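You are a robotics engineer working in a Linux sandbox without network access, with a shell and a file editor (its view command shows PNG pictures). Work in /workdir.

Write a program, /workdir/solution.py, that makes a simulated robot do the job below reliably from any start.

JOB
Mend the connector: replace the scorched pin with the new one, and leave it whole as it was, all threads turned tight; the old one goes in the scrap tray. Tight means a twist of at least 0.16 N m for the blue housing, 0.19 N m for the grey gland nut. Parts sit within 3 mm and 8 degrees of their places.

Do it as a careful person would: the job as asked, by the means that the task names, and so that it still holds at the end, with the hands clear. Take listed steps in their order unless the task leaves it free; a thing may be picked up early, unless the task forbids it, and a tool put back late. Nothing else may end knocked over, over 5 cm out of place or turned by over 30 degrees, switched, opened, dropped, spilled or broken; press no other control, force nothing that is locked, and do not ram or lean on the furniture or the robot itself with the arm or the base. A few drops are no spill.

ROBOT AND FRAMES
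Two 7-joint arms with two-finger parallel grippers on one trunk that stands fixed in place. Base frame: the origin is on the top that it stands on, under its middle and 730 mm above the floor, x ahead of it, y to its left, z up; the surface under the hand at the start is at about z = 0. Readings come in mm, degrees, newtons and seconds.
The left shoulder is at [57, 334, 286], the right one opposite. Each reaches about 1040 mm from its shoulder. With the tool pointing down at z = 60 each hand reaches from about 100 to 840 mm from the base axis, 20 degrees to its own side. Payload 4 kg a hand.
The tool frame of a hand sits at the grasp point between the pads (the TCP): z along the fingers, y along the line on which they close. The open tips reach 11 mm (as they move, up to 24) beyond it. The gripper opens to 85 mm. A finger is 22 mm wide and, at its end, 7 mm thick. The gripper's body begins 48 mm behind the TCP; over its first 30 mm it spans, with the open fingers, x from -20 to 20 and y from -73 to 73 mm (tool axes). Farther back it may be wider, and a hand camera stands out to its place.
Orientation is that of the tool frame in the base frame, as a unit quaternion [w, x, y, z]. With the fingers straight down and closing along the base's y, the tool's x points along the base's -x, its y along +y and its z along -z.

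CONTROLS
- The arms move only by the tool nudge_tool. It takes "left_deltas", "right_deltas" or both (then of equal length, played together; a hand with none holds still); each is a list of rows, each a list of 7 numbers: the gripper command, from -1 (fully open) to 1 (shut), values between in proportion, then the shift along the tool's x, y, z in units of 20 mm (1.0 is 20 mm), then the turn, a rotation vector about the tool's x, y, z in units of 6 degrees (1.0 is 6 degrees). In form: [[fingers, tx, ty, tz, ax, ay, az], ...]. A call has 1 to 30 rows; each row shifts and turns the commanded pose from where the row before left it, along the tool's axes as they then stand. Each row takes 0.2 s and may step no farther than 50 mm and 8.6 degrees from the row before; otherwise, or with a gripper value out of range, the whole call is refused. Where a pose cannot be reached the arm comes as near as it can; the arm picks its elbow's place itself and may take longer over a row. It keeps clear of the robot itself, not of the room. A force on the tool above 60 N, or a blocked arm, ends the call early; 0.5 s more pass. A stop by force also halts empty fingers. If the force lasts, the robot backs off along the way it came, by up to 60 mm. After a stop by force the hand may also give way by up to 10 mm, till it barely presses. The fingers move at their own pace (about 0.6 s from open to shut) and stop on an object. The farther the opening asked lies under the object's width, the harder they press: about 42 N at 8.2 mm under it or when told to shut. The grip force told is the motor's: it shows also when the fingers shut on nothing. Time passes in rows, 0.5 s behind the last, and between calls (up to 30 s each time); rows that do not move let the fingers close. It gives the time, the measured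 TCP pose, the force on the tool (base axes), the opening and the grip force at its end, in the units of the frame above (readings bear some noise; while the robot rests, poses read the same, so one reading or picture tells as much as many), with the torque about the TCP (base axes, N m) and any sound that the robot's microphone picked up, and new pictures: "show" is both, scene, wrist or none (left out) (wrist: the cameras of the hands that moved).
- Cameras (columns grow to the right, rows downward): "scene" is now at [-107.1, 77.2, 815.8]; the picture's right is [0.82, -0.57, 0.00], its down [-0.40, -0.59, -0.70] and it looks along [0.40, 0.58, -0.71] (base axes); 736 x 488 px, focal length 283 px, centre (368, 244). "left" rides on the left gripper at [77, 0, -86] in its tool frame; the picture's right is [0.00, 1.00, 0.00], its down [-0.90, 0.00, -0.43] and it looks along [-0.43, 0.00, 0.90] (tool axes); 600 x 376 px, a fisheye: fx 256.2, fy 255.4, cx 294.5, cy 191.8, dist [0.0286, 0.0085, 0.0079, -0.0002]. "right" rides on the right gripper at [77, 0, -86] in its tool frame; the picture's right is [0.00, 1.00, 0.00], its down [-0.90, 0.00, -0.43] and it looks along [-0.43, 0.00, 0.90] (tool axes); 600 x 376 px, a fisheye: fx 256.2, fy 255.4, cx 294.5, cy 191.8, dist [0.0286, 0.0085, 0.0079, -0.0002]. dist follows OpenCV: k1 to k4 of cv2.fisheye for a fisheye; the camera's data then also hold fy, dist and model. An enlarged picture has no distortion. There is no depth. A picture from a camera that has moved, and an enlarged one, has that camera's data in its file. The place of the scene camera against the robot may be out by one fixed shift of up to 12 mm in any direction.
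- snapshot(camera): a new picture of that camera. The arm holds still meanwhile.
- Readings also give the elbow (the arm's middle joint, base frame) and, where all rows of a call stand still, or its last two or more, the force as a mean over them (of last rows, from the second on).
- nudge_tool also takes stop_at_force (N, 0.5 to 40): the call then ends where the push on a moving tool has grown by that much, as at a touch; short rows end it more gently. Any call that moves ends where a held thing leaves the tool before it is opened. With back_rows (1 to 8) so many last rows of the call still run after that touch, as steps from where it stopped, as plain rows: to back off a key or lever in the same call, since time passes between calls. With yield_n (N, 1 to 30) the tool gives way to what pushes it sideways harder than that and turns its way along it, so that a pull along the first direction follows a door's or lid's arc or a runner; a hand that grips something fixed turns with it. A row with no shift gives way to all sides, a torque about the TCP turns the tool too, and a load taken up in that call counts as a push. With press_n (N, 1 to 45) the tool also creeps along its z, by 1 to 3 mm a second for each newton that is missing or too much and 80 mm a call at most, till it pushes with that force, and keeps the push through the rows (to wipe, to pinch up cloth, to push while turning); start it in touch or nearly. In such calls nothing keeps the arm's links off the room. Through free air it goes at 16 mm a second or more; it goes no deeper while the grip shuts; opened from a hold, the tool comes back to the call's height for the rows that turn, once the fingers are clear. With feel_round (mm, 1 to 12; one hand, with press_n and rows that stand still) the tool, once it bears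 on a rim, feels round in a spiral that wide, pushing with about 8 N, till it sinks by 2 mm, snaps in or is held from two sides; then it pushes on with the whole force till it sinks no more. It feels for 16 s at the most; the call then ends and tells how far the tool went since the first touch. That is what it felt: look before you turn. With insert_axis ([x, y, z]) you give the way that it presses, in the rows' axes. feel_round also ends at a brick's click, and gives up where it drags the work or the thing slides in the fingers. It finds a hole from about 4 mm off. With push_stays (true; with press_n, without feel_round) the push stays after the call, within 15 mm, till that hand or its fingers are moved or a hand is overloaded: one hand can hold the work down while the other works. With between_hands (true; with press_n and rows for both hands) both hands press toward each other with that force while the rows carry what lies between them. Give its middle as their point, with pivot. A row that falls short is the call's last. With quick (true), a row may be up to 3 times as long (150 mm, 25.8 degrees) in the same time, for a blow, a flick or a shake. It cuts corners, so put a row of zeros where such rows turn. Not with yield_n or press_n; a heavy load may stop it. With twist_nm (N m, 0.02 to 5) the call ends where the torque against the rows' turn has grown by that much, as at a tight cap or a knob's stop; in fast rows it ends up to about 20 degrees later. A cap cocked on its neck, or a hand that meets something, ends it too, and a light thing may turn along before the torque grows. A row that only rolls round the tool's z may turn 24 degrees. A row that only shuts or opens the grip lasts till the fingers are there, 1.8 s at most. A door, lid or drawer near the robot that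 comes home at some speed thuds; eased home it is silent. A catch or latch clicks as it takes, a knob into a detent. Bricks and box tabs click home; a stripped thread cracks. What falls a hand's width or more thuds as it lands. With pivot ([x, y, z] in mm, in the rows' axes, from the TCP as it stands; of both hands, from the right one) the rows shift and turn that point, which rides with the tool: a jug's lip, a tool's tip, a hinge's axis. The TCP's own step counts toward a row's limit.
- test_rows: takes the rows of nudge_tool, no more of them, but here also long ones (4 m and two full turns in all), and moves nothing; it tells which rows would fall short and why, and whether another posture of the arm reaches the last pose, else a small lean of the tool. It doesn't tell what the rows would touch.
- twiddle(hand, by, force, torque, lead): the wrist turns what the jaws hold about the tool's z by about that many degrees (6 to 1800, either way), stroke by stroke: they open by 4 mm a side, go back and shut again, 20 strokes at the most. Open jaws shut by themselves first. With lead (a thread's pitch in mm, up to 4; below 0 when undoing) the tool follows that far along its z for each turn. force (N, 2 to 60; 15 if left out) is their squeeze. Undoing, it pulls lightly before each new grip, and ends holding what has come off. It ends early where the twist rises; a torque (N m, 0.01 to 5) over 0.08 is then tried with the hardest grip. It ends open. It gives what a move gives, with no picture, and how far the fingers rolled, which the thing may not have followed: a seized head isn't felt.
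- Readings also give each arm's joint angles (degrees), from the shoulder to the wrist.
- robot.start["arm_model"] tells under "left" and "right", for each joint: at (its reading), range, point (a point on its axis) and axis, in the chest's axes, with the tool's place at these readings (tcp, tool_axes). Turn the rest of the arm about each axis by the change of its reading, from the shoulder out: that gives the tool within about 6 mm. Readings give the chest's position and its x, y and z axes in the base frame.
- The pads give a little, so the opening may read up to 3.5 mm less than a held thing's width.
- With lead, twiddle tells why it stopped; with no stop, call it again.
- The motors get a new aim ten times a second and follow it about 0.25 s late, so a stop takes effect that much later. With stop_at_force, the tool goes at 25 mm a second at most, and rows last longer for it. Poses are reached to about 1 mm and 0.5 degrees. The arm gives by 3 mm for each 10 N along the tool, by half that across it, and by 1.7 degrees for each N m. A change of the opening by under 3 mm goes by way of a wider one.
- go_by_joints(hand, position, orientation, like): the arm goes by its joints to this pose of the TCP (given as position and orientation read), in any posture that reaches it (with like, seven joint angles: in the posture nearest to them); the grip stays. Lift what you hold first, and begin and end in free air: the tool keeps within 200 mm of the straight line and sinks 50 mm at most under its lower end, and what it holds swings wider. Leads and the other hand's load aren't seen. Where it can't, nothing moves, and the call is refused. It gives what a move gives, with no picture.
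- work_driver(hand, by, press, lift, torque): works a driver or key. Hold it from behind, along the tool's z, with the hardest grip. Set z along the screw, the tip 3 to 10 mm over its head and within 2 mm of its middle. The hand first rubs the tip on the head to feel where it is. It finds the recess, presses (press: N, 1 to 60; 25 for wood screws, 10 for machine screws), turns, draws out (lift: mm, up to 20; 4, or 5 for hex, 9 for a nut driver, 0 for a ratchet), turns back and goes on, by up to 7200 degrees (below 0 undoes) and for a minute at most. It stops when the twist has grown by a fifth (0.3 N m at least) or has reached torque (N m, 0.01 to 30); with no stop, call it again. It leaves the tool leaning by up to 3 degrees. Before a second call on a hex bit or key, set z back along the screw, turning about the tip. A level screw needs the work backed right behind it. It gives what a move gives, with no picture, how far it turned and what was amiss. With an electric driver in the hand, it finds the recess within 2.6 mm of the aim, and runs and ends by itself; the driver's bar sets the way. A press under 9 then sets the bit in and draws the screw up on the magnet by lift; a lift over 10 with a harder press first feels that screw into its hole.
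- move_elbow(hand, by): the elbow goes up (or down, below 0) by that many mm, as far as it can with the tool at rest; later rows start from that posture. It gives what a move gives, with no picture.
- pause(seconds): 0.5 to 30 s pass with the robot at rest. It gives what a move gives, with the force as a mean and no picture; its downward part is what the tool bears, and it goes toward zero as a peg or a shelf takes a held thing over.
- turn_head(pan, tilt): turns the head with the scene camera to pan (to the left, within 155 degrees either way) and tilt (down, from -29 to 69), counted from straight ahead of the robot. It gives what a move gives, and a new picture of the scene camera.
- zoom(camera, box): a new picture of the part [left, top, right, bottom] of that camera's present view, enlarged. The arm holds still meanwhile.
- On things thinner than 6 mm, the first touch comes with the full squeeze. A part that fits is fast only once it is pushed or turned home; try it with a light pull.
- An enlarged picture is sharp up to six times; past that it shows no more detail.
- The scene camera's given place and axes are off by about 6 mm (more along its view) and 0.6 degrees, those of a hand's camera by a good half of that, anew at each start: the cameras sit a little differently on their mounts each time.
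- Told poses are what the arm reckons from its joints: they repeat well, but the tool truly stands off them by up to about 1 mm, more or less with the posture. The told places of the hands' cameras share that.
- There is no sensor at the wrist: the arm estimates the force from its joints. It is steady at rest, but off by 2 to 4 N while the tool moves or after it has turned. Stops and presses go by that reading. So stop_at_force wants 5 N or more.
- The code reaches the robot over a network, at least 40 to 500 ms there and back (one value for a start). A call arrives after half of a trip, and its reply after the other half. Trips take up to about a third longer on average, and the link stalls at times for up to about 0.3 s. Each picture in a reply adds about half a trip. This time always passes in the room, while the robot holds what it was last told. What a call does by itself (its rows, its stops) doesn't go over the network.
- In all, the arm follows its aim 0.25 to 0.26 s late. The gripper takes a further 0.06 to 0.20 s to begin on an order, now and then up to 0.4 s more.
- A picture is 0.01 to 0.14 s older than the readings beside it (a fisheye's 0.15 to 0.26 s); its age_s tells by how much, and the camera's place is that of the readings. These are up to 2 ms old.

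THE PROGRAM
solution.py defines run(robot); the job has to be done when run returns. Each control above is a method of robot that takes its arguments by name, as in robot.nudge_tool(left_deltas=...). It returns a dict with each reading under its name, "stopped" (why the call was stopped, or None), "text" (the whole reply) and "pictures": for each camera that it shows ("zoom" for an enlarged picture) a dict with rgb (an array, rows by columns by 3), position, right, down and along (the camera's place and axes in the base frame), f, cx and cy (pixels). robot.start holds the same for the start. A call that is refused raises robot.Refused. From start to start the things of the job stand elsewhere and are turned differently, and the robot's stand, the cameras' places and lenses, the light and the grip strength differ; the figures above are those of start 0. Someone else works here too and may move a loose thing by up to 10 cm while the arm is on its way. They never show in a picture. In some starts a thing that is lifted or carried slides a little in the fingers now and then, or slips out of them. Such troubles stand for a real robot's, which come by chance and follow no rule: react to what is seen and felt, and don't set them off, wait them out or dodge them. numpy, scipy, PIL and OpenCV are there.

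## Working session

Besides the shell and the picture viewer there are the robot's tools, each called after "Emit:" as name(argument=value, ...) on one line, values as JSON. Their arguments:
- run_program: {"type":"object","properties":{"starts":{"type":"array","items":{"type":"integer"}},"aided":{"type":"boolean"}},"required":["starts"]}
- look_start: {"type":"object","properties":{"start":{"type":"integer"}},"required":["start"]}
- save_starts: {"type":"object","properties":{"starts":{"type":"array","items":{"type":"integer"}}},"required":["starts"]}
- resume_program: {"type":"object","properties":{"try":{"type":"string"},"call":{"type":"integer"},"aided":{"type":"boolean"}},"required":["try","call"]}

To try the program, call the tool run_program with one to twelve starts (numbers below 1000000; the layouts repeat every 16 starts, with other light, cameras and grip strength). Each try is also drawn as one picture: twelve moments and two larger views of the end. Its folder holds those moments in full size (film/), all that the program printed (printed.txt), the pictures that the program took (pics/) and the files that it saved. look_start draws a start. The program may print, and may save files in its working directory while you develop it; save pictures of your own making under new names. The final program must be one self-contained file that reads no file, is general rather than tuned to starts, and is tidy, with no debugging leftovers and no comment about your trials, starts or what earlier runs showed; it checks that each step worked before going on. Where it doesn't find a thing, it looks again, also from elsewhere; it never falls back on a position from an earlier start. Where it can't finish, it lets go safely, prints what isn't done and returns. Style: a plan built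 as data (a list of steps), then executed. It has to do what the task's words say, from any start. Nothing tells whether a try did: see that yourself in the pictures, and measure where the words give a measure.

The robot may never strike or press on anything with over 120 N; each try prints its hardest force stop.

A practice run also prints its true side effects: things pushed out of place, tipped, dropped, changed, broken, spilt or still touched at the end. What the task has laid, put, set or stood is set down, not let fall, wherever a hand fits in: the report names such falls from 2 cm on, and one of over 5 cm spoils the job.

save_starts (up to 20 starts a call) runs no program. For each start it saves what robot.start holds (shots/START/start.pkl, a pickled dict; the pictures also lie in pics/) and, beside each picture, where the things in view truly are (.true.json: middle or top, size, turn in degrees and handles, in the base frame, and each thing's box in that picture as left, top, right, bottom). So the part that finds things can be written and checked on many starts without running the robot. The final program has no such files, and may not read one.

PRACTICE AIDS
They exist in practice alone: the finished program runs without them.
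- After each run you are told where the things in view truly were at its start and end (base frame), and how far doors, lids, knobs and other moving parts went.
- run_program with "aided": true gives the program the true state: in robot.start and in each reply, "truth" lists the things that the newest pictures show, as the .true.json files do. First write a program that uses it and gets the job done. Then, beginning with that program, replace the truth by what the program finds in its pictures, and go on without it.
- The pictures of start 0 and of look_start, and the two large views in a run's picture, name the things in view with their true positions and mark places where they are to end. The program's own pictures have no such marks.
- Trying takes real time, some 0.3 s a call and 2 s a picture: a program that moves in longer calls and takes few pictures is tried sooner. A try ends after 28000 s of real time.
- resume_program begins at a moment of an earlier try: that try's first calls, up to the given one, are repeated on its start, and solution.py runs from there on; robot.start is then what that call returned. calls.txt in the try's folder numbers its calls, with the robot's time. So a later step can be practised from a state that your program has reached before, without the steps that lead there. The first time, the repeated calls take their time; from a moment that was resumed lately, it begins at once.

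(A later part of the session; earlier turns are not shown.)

```bash
cd /workdir; for s in 1 4 5; do echo "=== $s"; awk '/FAULT/{f=1} f' runs/043_start$s/log.txt | grep -v "SUSPECTS\|look<sight\|fit HOUSING x4 q=0.[0-6]\|test_rows every" | cut -c1-210 | head -62; done
```

```text
=== 1
FAULT slip ('housing', True) 91 [3.8, 2.8, 0.0] 6
#48 feel<take<park t=112 p=[398.1, 550.7, 248.7] yaw=-9 pit=-0.1 f=[1.0, -1.0, 0.0] w=0.0 j=[-8, 17, 32, -126] 
#49 check_grip<take<park t=114 p=[398.1, 550.7, 248.7] yaw=-9 pit=-0.1 f=[0.0, -1.0, 0.0] w=0.0 j=[-8, 17, 32, -126] 
PRINT unscrew the housing and set it aside: the housing slipped out of the fingers
#50 feel<recover t=115 p=[397.7, 550.6, 253.4] yaw=-9 pit=-0.1 f=[0.0, 1.0, -0.0] w=0.0 j=[-8, 17, 32, -126] 
#51 move<fly_over<overview<search<park t=120 p=[398.0, 550.6, 253.0] yaw=-139 pit=-0.1 f=[-2.0, -2.0, -1.0] w=0.0 j=[-26, 16, 9, -4] 
#52 fingers<overview<search<park t=121 p=[398.0, 550.6, 253.0] yaw=-139 pit=-0.1 f=[-3.0, -2.0, -1.0] w=85.2 j=[-26, 16, 9, -4] 
#86 move<fly_over<overview<search<park t=172 p=[398.6, 545.0, 253.3] yaw=-60 pit=0.1 f=[-1.0, -0.0, -1.0] w=85.2 j=[-14, 16, 23, -80] 
#87 look<search<park zoom 
   LOCATE HOUSING q=0.71 mid=[400.0, 546.2, 62.1] lean=11 way=86
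#89 fingers<grasp_fallen<take<park t=174 p=[398.6, 545.1, 253.3] yaw=-59 pit=0.1 f=[-1.0, -1.0, 0.0] w=72.3 j=[-14, 16, 23, -81] 
#90 move<fly_over<grasp_fallen<take<park t=176 p=[399.8, 552.2, 158.4] yaw=-93 pit=0.1 f=[-3.0, -0.0, 2.0] w=72.3 j=[-23, 23, 13, -47] 
#91 feel<lower<grasp_fallen<take<park t=179 p=[399.5, 551.7, 110.3] yaw=-93 pit=0.1 f=[0.0, -1.0, -1.0] w=72.3 j=[-24, 28, 12, -45] 
#92 settle<grasp_fallen<take<park t=180 p=[400.8, 552.0, 110.4] yaw=-93 pit=0.2 f=[2.0, 1.0, -1.0] w=72.3 j=[-24, 28, 12, -45] 
#93 feel<grasp_fallen<take<park t=181 p=[400.4, 551.7, 102.8] yaw=-93 pit=0.1 f=[-2.0, -1.0, 1.0] w=72.3 j=[-24, 29, 12, -45] 
#94 fingers<close_on<grasp_fallen<take<park t=183 p=[400.2, 551.5, 102.6] yaw=-93 pit=0.1 f=[-2.0, -1.0, 0.0] w=40.5 j=[-24, 29, 12, -45] 
#95 fingers<close_on<grasp_fallen<take<park t=184 p=[400.2, 551.5, 102.5] yaw=-93 pit=0.1 f=[-2.0, -1.0, -0.0] w=72.3 j=[-24, 29, 12, -45] 
#96 move<close_on<grasp_fallen<take<park t=185 p=[401.0, 551.7, 127.5] yaw=-93 pit=0.2 f=[-2.0, -2.0, -1.0] w=72.3 j=[-23, 26, 13, -45] 
PRINT unscrew the housing and set it aside: the fingers did not close on the housing
#97 feel<recover t=187 p=[400.7, 552.1, 158.9] yaw=-93 pit=0.2 f=[1.0, -0.0, -1.0] w=72.3 j=[-22, 23, 13, -46] 
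#98 feel<rise<overview<search<park t=190 p=[400.4, 551.6, 215.9] yaw=-93 pit=0.2 f=[0.0, 0.0, -1.0] w=72.3 j=[-21, 18, 14, -48] 
#99 move<fly_over<overview<search<park t=193 p=[399.9, 546.3, 215.6] yaw=-139 pit=0.1 f=[-0.0, 0.0, -1.0] w=72.3 j=[-28, 18, 5, -5] 
#100 fingers<overview<search<park t=194 p=[399.9, 546.3, 215.6] yaw=-140 pit=0.1 f=[0.0, 0.0, -1.0] w=85.2 j=[-28, 18, 5, -5] 
      fit HOUSING x4 q=0.80 at=[396.3, 547.2, 1.4] yaw=-0.0 lean=4.0 hand=[-1.3, -3.9, 214.1]
#133 move<fly_over<overview<search<park t=244 p=[398.8, 547.5, 215.7] yaw=-60 pit=-0.2 f=[-1.0, 2.0, -0.0] w=85.2 j=[-16, 18, 22, -78] 
#134 look<search<park zoom 
   LOCATE HOUSING q=0.00 mid=[398.3, 548.8, 52.0] lean=4 way=-36
#135 move<fly_over<overview<search<park t=248 p=[399.4, 546.9, 215.5] yaw=-20 pit=-0.3 f=[1.0, 3.0, 1.0] w=85.2 j=[-10, 19, 29, -115] 
      fit HOUSING x4 q=0.92 at=[403.6, 546.7, 17.9] yaw=0.1 lean=6.6 hand=[-2.6, 1.9, 197.4]
#141 move<fly_over<overview<search<park t=254 p=[398.7, 548.6, 215.2] yaw=-100 pit=-0.3 f=[-0.0, -0.0, 0.0] w=85.2 j=[-23, 18, 13, -41] 
#142 look<search<park zoom 
   LOCATE HOUSING q=0.37 mid=[400.0, 547.4, 59.6] lean=12 way=137
#143 move<fly_over<overview<search<park t=260 p=[399.8, 546.6, 215.6] yaw=-260 pit=0.1 f=[-0.0, 0.0, 1.0] w=85.2 j=[-48, 19, -20, 104] 
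      fit HOUSING x4 q=0.99 at=[398.5, 547.3, 17.6] yaw=-0.0 lean=1.2 hand=[-0.6, 0.9, 197.7]
#149 move<fly_over<overview<search<park t=266 p=[398.3, 546.2, 215.2] yaw=-180 pit=0.2 f=[-1.0, 0.0, 1.0] w=85.2 j=[-35, 18, -3, 31] 
#150 look<search<park zoom 
   LOCATE HOUSING q=0.75 mid=[398.2, 547.1, 60.5] lean=7 way=-16
#152 fingers<grasp_fallen<take<park t=268 p=[398.3, 546.3, 215.2] yaw=-179 pit=0.2 f=[-1.0, 1.0, -0.0] w=72.3 j=[-35, 18, -3, 31] 
#153 move<fly_over<grasp_fallen<take<park t=270 p=[401.4, 546.1, 157.9] yaw=-196 pit=0.0 f=[-1.0, 0.0, 0.0] w=72.3 j=[-37, 23, -6, 45] 
#154 feel<lower<grasp_fallen<take<park t=273 p=[401.6, 545.6, 107.7] yaw=-196 pit=-0.1 f=[1.0, -0.0, 1.0] w=72.3 j=[-36, 28, -5, 44] 
#155 feel<grasp_fallen<take<park t=274 p=[402.1, 546.0, 100.4] yaw=-196 pit=0.0 f=[-0.0, -1.0, -1.0] w=72.3 j=[-36, 29, -5, 44] 
#156 fingers<close_on<grasp_fallen<take<park t=276 p=[401.9, 546.0, 100.2] yaw=-196 pit=0.0 f=[-1.0, -1.0, -0.0] w=40.5 j=[-36, 29, -5, 44] 
#157 fingers<close_on<grasp_fallen<take<park t=277 p=[401.9, 546.0, 100.2] yaw=-196 pit=0.0 f=[-1.0, -0.0, -0.0] w=72.3 j=[-36, 29, -5, 44] 
#158 move<close_on<grasp_fallen<take<park t=278 p=[401.5, 545.8, 125.6] yaw=-196 pit=0.0 f=[-0.0, 0.0, -2.0] w=72.3 j=[-37, 26, -6, 45] 
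PRINT unscrew the housing and set it aside: the fingers did not close on the housing
#159 feel<recover t=280 p=[401.6, 545.9, 158.8] yaw=-196 pit=0.0 f=[-1.0, 0.0, 0.0] w=72.3 j=[-37, 23, -6, 45] 
#160 feel<rise<overview<search<park t=283 p=[401.5, 546.2, 215.8] yaw=-196 pit=0.0 f=[1.0, 0.0, 1.0] w=72.3 j=[-37, 18, -6, 46] 
#161 move<fly_over<overview<search<park t=286 p=[398.8, 547.8, 215.4] yaw=-140 pit=0.2 f=[1.0, -1.0, 2.0] w=72.3 j=[-29, 18, 5, -5] 
#162 fingers<overview<search<park t=287 p=[398.8, 547.8, 215.2] yaw=-139 pit=0.2 f=[1.0, -1.0, 2.0] w=85.2 j=[-29, 18, 5, -5] 
#196 move<fly_over<overview<search<park t=340 p=[398.5, 547.8, 214.9] yaw=-20 pit=-0.3 f=[4.0, 1.0, 3.0] w=85.2 j=[-11, 19, 28, -115] 
      fit HOUSING x4 q=0.95 at=[405.6, 544.8, 18.1] yaw=0.4 lean=9.4 hand=[-6.2, -1.0, 196.6]
#202 move<fly_over<overview<search<park t=346 p=[398.7, 548.5, 215.5] yaw=-100 pit=-0.1 f=[2.0, 0.0, 2.0] w=85.2 j=[-23, 18, 12, -42] 
#203 look<search<park zoom 
   LOCATE HOUSING q=0.56 mid=[401.5, 548.0, 56.5] lean=7 way=155
#204 move<fly_over<overview<search<park t=352 p=[397.9, 547.2, 214.9] yaw=-260 pit=-0.0 f=[2.0, -0.0, 4.0] w=85.2 j=[-48, 19, -20, 104] 
      fit HOUSING x4 q=0.77 at=[400.1, 550.8, -0.1] yaw=-0.1 lean=4.3 hand=[-2.4, -2.8, 215.0]
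      fit HOUSING x4 q=0.95 at=[371.8, 300.7, 30.9] yaw=-47.0 lean=91.6 hand=[238.6, 69.6, 183.5]
#235 move<fly_over<overview<search<park t=421 p=[339.9, 331.5, 214.6] yaw=-180 pit=-0.0 f=[2.0, 0.0, 1.0] w=85.2 j=[-19, 4, -19, -1] 
#236 look<search<park zoom 
   LOCATE HOUSING q=0.18 mid=[339.8, 329.3, 28.2] lean=91 way=138
#237 move<fly_over<overview<search<park t=425 p=[397.7, 547.3, 214.9] yaw=-199 pit=0.3 f=[-0.0, -2.0, 1.0] w=85.2 j=[-42, 18, -12, 48] 
      fit HOUSING x4 q=0.80 at=[397.2, 551.8, 1.4] yaw=0.1 lean=5.7 hand=[-2.3, -4.8, 213.6]
=== 4
FAULT slip ('housing', True) 83 [-0.5, 1.6, 0.0] -4
#50 feel<take<park t=122 p=[400.5, 549.6, 239.6] yaw=-4 pit=-0.1 f=[-2.0, 1.0, 2.0] w=0.0 j=[0, 20, 44, -126] 
#51 check_grip<take<park t=124 p=[400.5, 549.6, 239.6] yaw=-4 pit=-0.1 f=[-2.0, 0.0, 2.0] w=0.0 j=[0, 20, 44, -126] 
PRINT unscrew the housing and set it aside: the housing slipped out of the fingers
#52 feel<recover t=125 p=[400.5, 549.7, 244.8] yaw=-4 pit=-0.1 f=[1.0, -1.0, -3.0] w=0.0 j=[0, 19, 45, -126] 
#53 move<fly_over<overview<search<park t=130 p=[400.4, 550.0, 244.3] yaw=-134 pit=-0.0 f=[-5.0, 2.0, 3.0] w=0.0 j=[-18, 16, 18, -6] 
#54 fingers<overview<search<park t=131 p=[400.4, 550.0, 244.2] yaw=-134 pit=-0.0 f=[-5.0, 1.0, 3.0] w=84.8 j=[-18, 16, 18, -6] 
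      fit HOUSING x4 q=0.71 at=[446.8, 634.2, 32.2] yaw=-8.9 lean=88.9 hand=[90.2, -25.2, 212.4]
      fit HOUSING x4 q=0.74 at=[446.8, 634.2, 32.2] yaw=-9.6 lean=89.0 hand=[90.2, -25.1, 212.4]
#88 move<fly_over<overview<search<park t=188 p=[489.4, 627.4, 245.3] yaw=-55 pit=0.4 f=[-3.0, -0.0, 2.0] w=84.8 j=[-14, 33, 34, -75] 
#89 look<search<park zoom 
   LOCATE HOUSING q=0.68 mid=[490.3, 627.3, 36.4] lean=88 way=-8
#94 fingers<grasp_fallen<take<park t=191 p=[489.3, 627.3, 245.4] yaw=-55 pit=0.4 f=[-2.0, 0.0, 2.0] w=72.0 j=[-14, 33, 34, -75] 
#95 move<fly_over<grasp_fallen<take<park t=196 p=[492.2, 626.4, 162.7] yaw=-188 pit=-25.1 f=[-4.0, 1.0, 3.0] w=72.0 j=[-23, 51, 6, 35] 
#96 feel<lower<grasp_fallen<take<park t=201 p=[491.9, 627.2, 52.7] yaw=-188 pit=-25.1 f=[-1.0, -3.0, -1.0] w=72.0 j=[-23, 59, 6, 32] 
#97 settle<grasp_fallen<take<park t=202 p=[492.1, 627.3, 53.2] yaw=-188 pit=-25.1 f=[-1.0, -2.0, -1.0] w=72.0 j=[-23, 59, 6, 32] 
#98 feel<grasp_fallen<take<park t=204 p=[492.3, 627.4, 45.3] yaw=-188 pit=-25.1 f=[1.0, 0.0, 0.0] w=72.0 j=[-23, 59, 6, 32] 
#99 fingers<close_on<grasp_fallen<take<park t=206 p=[492.4, 627.4, 45.5] yaw=-188 pit=-25.0 f=[0.0, 0.0, 0.0] w=53.2 j=[-23, 59, 6, 32] 
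#100 feel<take<park t=207 p=[492.0, 627.6, 63.0] yaw=-188 pit=-25.0 f=[-2.0, -0.0, -1.0] w=53.2 j=[-23, 58, 6, 32] 
#101 look<check_hold<take<park zoom 
      fit HOUSING x1 q=0.97 at=[446.6, 633.9, 54.4] yaw=109.6 lean=90.3 hand=[-40.1, 0.3, 27.3]
#103 move<fly_over<put<park t=211 p=[493.0, 627.0, 216.3] yaw=-188 pit=-25.0 f=[0.0, 0.0, -1.0] w=53.2 j=[-23, 49, 6, 36] 
#104 move<fly_over<put<park t=215 p=[500.7, 649.4, 216.9] yaw=-195 pit=65.3 f=[-2.0, 4.0, -0.0] w=53.2 j=[-100, 53, -54, 128] heard: thud, thud
#105 look<check_hold<put<park zoom 
      fit HOUSING x1 q=0.99 at=[510.2, 647.6, 169.5] yaw=-14.0 lean=0.0 hand=[-40.1, 0.2, 27.4]
#106 move<put<park t=216 p=[500.8, 649.4, 216.8] yaw=-194 pit=65.1 f=[-2.0, 3.0, -0.0] w=53.2 j=[-100, 53, -54, 128] 
#107 feel<put<park t=223 p=[501.6, 649.6, 96.6] yaw=-194 pit=65.1 f=[-1.0, 2.0, -2.0] w=53.2 j=[-100, 72, -54, 142] 
#108 feel<put<park t=224 p=[502.0, 649.7, 86.7] yaw=-195 pit=65.1 f=[1.0, -1.0, -2.0] w=53.2 j=[-100, 74, -54, 142] stopped in row 6 (left hand): the force on the tool changed by as much as was asked
#109 look<check_hold<put<park zoom 
      fit HOUSING x1 q=0.98 at=[510.9, 648.3, 39.5] yaw=-14.0 lean=0.0 hand=[-40.2, 0.2, 27.0]
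#110 move<put<park t=226 p=[505.4, 649.8, 71.8] yaw=-195 pit=65.2 f=[2.0, -3.0, 8.0] w=53.2 j=[-100, 76, -54, 143] 
PRINT unscrew the housing and set it aside: the place on the board is taken
#111 feel<take<park t=228 p=[504.2, 650.7, 75.0] yaw=-195 pit=65.1 f=[2.0, -1.0, -2.0] w=53.2 j=[-100, 76, -54, 143] 
#112 look<check_hold<take<park zoom 
      fit HOUSING x47 q=0.31 at=[508.9, 649.8, 27.9] yaw=-13.9 lean=11.3 hand=[-41.8, 0.2, 23.2]
#113 fingers<check_hold<take<park t=234 p=[504.3, 650.7, 75.0] yaw=-195 pit=65.1 f=[2.0, -1.0, -2.0] w=53.2 j=[-100, 76, -54, 143] 
#115 move<fly_over<put<park t=237 p=[504.0, 650.0, 217.1] yaw=-194 pit=65.1 f=[3.0, -0.0, -2.0] w=53.2 j=[-100, 53, -55, 126] 
#116 move<fly_over<put<park t=239 p=[451.3, 667.6, 217.1] yaw=-180 pit=65.8 f=[1.0, -1.0, -2.0] w=53.2 j=[-116, 65, -75, 140] 
#117 look<check_hold<put<park zoom 
      fit HOUSING x47 q=0.30 at=[448.3, 667.5, 171.2] yaw=0.7 lean=12.5 hand=[-44.2, 0.5, 14.8]
#118 fingers<check_hold<put<park t=245 p=[451.4, 667.6, 217.1] yaw=-180 pit=65.8 f=[1.0, -0.0, -1.0] w=53.2 j=[-116, 64, -75, 140] 
#119 move<put<park t=246 p=[451.4, 667.6, 217.1] yaw=-180 pit=65.8 f=[1.0, -0.0, -1.0] w=53.2 j=[-116, 64, -75, 140] 
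#120 feel<put<park t=252 p=[450.5, 668.9, 98.9] yaw=-180 pit=65.8 f=[1.0, -0.0, -0.0] w=53.2 j=[-116, 90, -75, 151] 
#121 feel<put<park t=254 p=[452.8, 668.3, 88.7] yaw=-180 pit=65.8 f=[-2.0, 1.0, 2.0] w=53.2 j=[-116, 92, -74, 150] stopped in row 6 (left hand): the force on the tool changed by as much as was asked
#122 look<check_hold<put<park zoom 
      fit HOUSING x47 q=0.31 at=[460.9, 668.9, 39.6] yaw=0.7 lean=10.1 hand=[-42.5, 0.1, 26.2]
#123 fingers<check_hold<put<park t=260 p=[452.6, 668.4, 88.7] yaw=-180 pit=65.8 f=[-2.0, 0.0, 2.0] w=53.2 j=[-116, 92, -74, 150] 
#124 move<put<park t=262 p=[453.5, 667.8, 87.0] yaw=-180 pit=67.6 f=[-9.0, -2.0, 32.0] w=53.2 j=[-117, 95, -74, 150] 
PRINT unscrew the housing and set it aside: the arm fell short
#125 feel<recover t=272 p=[461.7, 672.3, 290.7] yaw=-180 pit=65.9 f=[0.0, -1.0, 1.0] w=53.2 j=[-114, 44, -67, 128] 
#126 relax<recover t=280 p=[401.0, 547.9, 309.5] yaw=-134 pit=0.1 f=[2.0, -2.0, -2.0] w=53.2 j=[6, 17, 53, 2] 
#127 feel<take<park t=281 p=[400.9, 547.7, 318.2] yaw=-134 pit=0.2 f=[0.0, 0.0, 1.0] w=53.2 j=[7, 17, 53, 2] 
#128 look<check_hold<take<park zoom 
      fit HOUSING x47 q=0.33 at=[371.7, 516.9, 303.1] yaw=48.0 lean=79.2 hand=[-44.0, 0.4, 14.5]
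#129 fingers<check_hold<take<park t=288 p=[400.8, 547.6, 317.9] yaw=-134 pit=0.1 f=[1.0, -0.0, 1.0] w=53.2 j=[6, 17, 53, 2] 
#131 move<fly_over<put<park t=290 p=[400.8, 547.8, 317.4] yaw=-179 pit=0.1 f=[-0.0, -1.0, 0.0] w=53.2 j=[0, 15, 42, 43] 
#132 move<fly_over<put<park t=294 p=[452.8, 668.3, 216.8] yaw=-180 pit=65.9 f=[0.0, -0.0, 1.0] w=53.2 j=[-51, 36, 28, 152] 
#133 look<check_hold<put<park zoom 
      fit HOUSING x47 q=0.28 at=[465.7, 668.5, 172.3] yaw=0.9 lean=1.5 hand=[-36.9, 0.3, 29.1]
#134 fingers<check_hold<put<park t=300 p=[452.9, 668.1, 217.0] yaw=-180 pit=65.9 f=[0.0, -1.0, 1.0] w=53.2 j=[-51, 36, 28, 152] 
#135 move<put<park t=300 p=[452.9, 668.1, 217.0] yaw=-180 pit=65.9 f=[0.0, -1.0, 1.0] w=53.2 j=[-51, 36, 28, 152] 
#136 feel<put<park t=307 p=[452.8, 668.1, 98.9] yaw=-180 pit=65.9 f=[-3.0, 4.0, 0.0] w=53.2 j=[-54, 55, 24, 169] 
=== 5
FAULT slip ('housing', True) 93 [3.0, 3.0, 0.0] 1
#51 feel<take<park t=114 p=[397.4, 552.7, 250.3] yaw=-9 pit=-0.1 f=[1.0, 2.0, -1.0] w=0.0 j=[-12, 17, 28, -128] 
#52 check_grip<take<park t=117 p=[397.4, 552.7, 250.3] yaw=-9 pit=-0.1 f=[1.0, 2.0, -1.0] w=0.0 j=[-12, 17, 28, -128] 
PRINT unscrew the housing and set it aside: the housing slipped out of the fingers
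#53 feel<recover t=117 p=[397.2, 552.5, 255.4] yaw=-9 pit=-0.1 f=[-0.0, -0.0, 0.0] w=0.0 j=[-11, 16, 28, -128] 
#54 move<fly_over<overview<search<park t=122 p=[397.7, 552.7, 255.4] yaw=-139 pit=-0.0 f=[2.0, -3.0, -1.0] w=0.0 j=[-31, 16, 3, -6] 
#55 fingers<overview<search<park t=124 p=[397.7, 552.7, 255.3] yaw=-139 pit=-0.0 f=[2.0, -4.0, -0.0] w=85.1 j=[-31, 16, 3, -6] 
#89 move<fly_over<overview<search<park t=175 p=[398.0, 552.1, 255.5] yaw=-19 pit=0.2 f=[-1.0, -1.0, 0.0] w=85.1 j=[-13, 16, 25, -119] 
#121 move<fly_over<overview<search<park t=224 p=[394.3, 562.8, 255.0] yaw=-99 pit=0.1 f=[2.0, -5.0, -2.0] w=85.1 j=[-25, 16, 12, -42] 
#122 look<search<park zoom 
   LOCATE HOUSING q=0.25 mid=[389.1, 561.8, 50.9] lean=94 way=133
#123 move<fly_over<overview<search<park t=230 p=[397.4, 552.7, 255.8] yaw=-259 pit=-0.2 f=[2.0, -3.0, -0.0] w=85.1 j=[-47, 17, -17, 106] 
      fit HOUSING x4 q=0.82 at=[426.0, 306.8, 43.3] yaw=-42.8 lean=97.3 hand=[246.9, 21.2, 211.3]
#156 move<fly_over<overview<search<park t=308 p=[416.5, 542.6, 255.3] yaw=-179 pit=-0.2 f=[1.0, -4.0, -1.0] w=85.1 j=[-33, 17, -2, 28] 
#157 look<search<park zoom 
   LOCATE HOUSING q=0.42 mid=[412.6, 539.2, 65.0] lean=91 way=-45
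#158 move<fly_over<overview<search<park t=310 p=[397.5, 552.0, 255.7] yaw=-199 pit=-0.1 f=[2.0, -4.0, -1.0] w=85.1 j=[-38, 16, -5, 50] 
      fit HOUSING x4 q=0.95 at=[397.6, 551.7, -1.2] yaw=0.0 lean=4.4 hand=[-1.0, 1.8, 256.1]
#164 move<fly_over<overview<search<park t=317 p=[399.3, 549.0, 255.6] yaw=-269 pit=-0.1 f=[3.0, -4.0, -0.0] w=85.1 j=[-46, 17, -18, 115] 
#165 look<search<park zoom 
   LOCATE HOUSING q=0.44 mid=[400.8, 550.5, 52.2] lean=14 way=-56
PRINT unscrew the housing and set it aside: the housing is not to be seen
#166 feel<recover t=319 p=[399.3, 549.0, 260.3] yaw=-269 pit=-0.1 f=[0.0, -0.0, -0.0] w=85.1 j=[-46, 17, -18, 115] 
#167 move<fly_over<overview<search<park t=324 p=[396.8, 552.5, 260.2] yaw=-139 pit=0.4 f=[-1.0, -1.0, -1.0] w=85.1 j=[-31, 15, 3, -6] 
      fit HOUSING x4 q=0.76 at=[397.9, 546.6, 18.8] yaw=-0.2 lean=6.1 hand=[-5.8, 5.3, 241.2]
#201 move<fly_over<overview<search<park t=374 p=[401.1, 549.5, 260.1] yaw=-59 pit=0.2 f=[-2.0, 3.0, 0.0] w=85.1 j=[-19, 15, 17, -83] 
#202 look<search<park zoom 
   LOCATE HOUSING q=0.56 mid=[400.1, 548.5, 60.2] lean=8 way=73
#203 move<fly_over<overview<search<park t=377 p=[396.6, 552.3, 260.1] yaw=-19 pit=-0.2 f=[-3.0, 3.0, 0.0] w=85.1 j=[-14, 15, 24, -119] 
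#235 move<fly_over<overview<search<park t=424 p=[393.2, 563.4, 260.0] yaw=-99 pit=0.1 f=[-1.0, -0.0, 0.0] w=85.1 j=[-25, 16, 12, -42] 
#236 look<search<park zoom 
   LOCATE HOUSING q=0.31 mid=[388.2, 561.8, 55.8] lean=94 way=136
#237 move<fly_over<overview<search<park t=430 p=[396.1, 552.6, 260.5] yaw=-259 pit=-0.2 f=[0.0, 0.0, -1.0] w=85.1 j=[-47, 16, -17, 106] 
      fit HOUSING x4 q=1.00 at=[425.8, 306.9, 42.9] yaw=-43.2 lean=97.6 hand=[246.9, 22.4, 216.8]
#267 move<fly_over<overview<search<park t=472 p=[394.0, 336.5, 259.8] yaw=-179 pit=0.0 f=[-1.0, 1.0, -0.0] w=85.1 j=[-16, 7, -17, -3] 
#268 look<search<park zoom 
   LOCATE HOUSING q=0.20 mid=[393.2, 347.8, 63.4] lean=98 way=135
#269 move<fly_over<overview<search<park t=476 p=[396.8, 552.7, 259.7] yaw=-199 pit=0.2 f=[1.0, -1.0, -0.0] w=85.1 j=[-41, 16, -9, 49] 
      fit HOUSING x4 q=0.77 at=[614.9, 526.5, 39.3] yaw=42.2 lean=92.1 hand=[213.1, -43.2, 221.5]
      fit HOUSING x4 q=0.71 at=[612.5, 529.4, 31.8] yaw=44.0 lean=92.5 hand=[209.9, -45.1, 229.0]
#300 move<fly_over<overview<search<park t=548 p=[583.1, 495.0, 260.5] yaw=-269 pit=-0.2 f=[-0.0, 0.0, -0.0] w=85.1 j=[-29, 37, -24, 96] 
#301 look<search<park zoom 
   LOCATE HOUSING q=0.46 mid=[590.7, 491.9, 26.2] lean=92 way=-135
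PRINT unscrew the housing and set it aside: the housing is not to be seen
#302 feel<recover t=549 p=[583.1, 494.9, 265.8] yaw=-269 pit=-0.2 f=[0.0, 1.0, -0.0] w=85.1 j=[-29, 36, -24, 96] 
#303 move<fly_over<overview<search<park t=554 p=[396.9, 553.1, 265.5] yaw=-139 pit=0.1 f=[1.0, 0.0, -1.0] w=85.1 j=[-30, 15, 4, -5] 
#337 move<fly_over<overview<search<park t=599 p=[399.5, 547.7, 265.6] yaw=-59 pit=0.0 f=[-1.0, 0.0, 1.0] w=85.1 j=[-18, 15, 18, -82] 
#338 look<search<park zoom 
   LOCATE HOUSING q=0.48 mid=[400.8, 548.2, 61.2] lean=10 way=101
#339 move<fly_over<overview<search<park t=603 p=[397.0, 553.6, 265.4] yaw=-19 pit=0.1 f=[-2.0, 2.0, 2.0] w=85.1 j=[-15, 15, 23, -120] 
#371 move<fly_over<overview<search<park t=637 p=[393.9, 564.1, 265.6] yaw=-99 pit=-0.0 f=[0.0, 0.0, 0.0] w=85.1 j=[-26, 15, 11, -42] 
#372 look<search<park zoom 
   LOCATE HOUSING q=0.16 mid=[386.4, 564.0, 54.9] lean=93 way=135
#373 move<fly_over<overview<search<park t=644 p=[396.7, 553.5, 265.6] yaw=-259 pit=-0.1 f=[-1.0, 1.0, 0.0] w=85.1 j=[-47, 16, -17, 107] 
      fit HOUSING x4 q=1.00 at=[428.0, 309.1, 42.7] yaw=-47.7 lean=97.6 hand=[246.1, 17.9, 222.7]
#407 move<fly_over<overview<search<park t=695 p=[400.3, 548.1, 265.7] yaw=-179 pit=-0.1 f=[0.0, -1.0, 0.0] w=85.1 j=[-35, 15, -3, 30] 
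#408 look<search<park zoom 
   LOCATE HOUSING q=0.68 mid=[400.0, 549.3, 60.7] lean=7 way=-22
#410 fingers<grasp_fallen<take<park t=697 p=[400.3, 548.2, 265.6] yaw=-179 pit=-0.1 f=[0.0, -1.0, -0.0] w=72.3 j=[-35, 15, -3, 30] 
#411 move<fly_over<grasp_fallen<take<park t=699 p=[402.8, 548.3, 159.0] yaw=-202 pit=0.0 f=[-0.0, 0.0, 1.0] w=72.3 j=[-38, 23, -7, 51] 
#412 feel<lower<grasp_fallen<take<park t=702 p=[402.8, 548.2, 109.3] yaw=-202 pit=0.0 f=[-1.0, 0.0, -0.0] w=72.3 j=[-37, 28, -6, 50] 
#413 settle<grasp_fallen<take<park t=702 p=[402.8, 548.3, 109.5] yaw=-202 pit=0.0 f=[-0.0, -1.0, -1.0] w=72.3 j=[-37, 28, -6, 50] 
```

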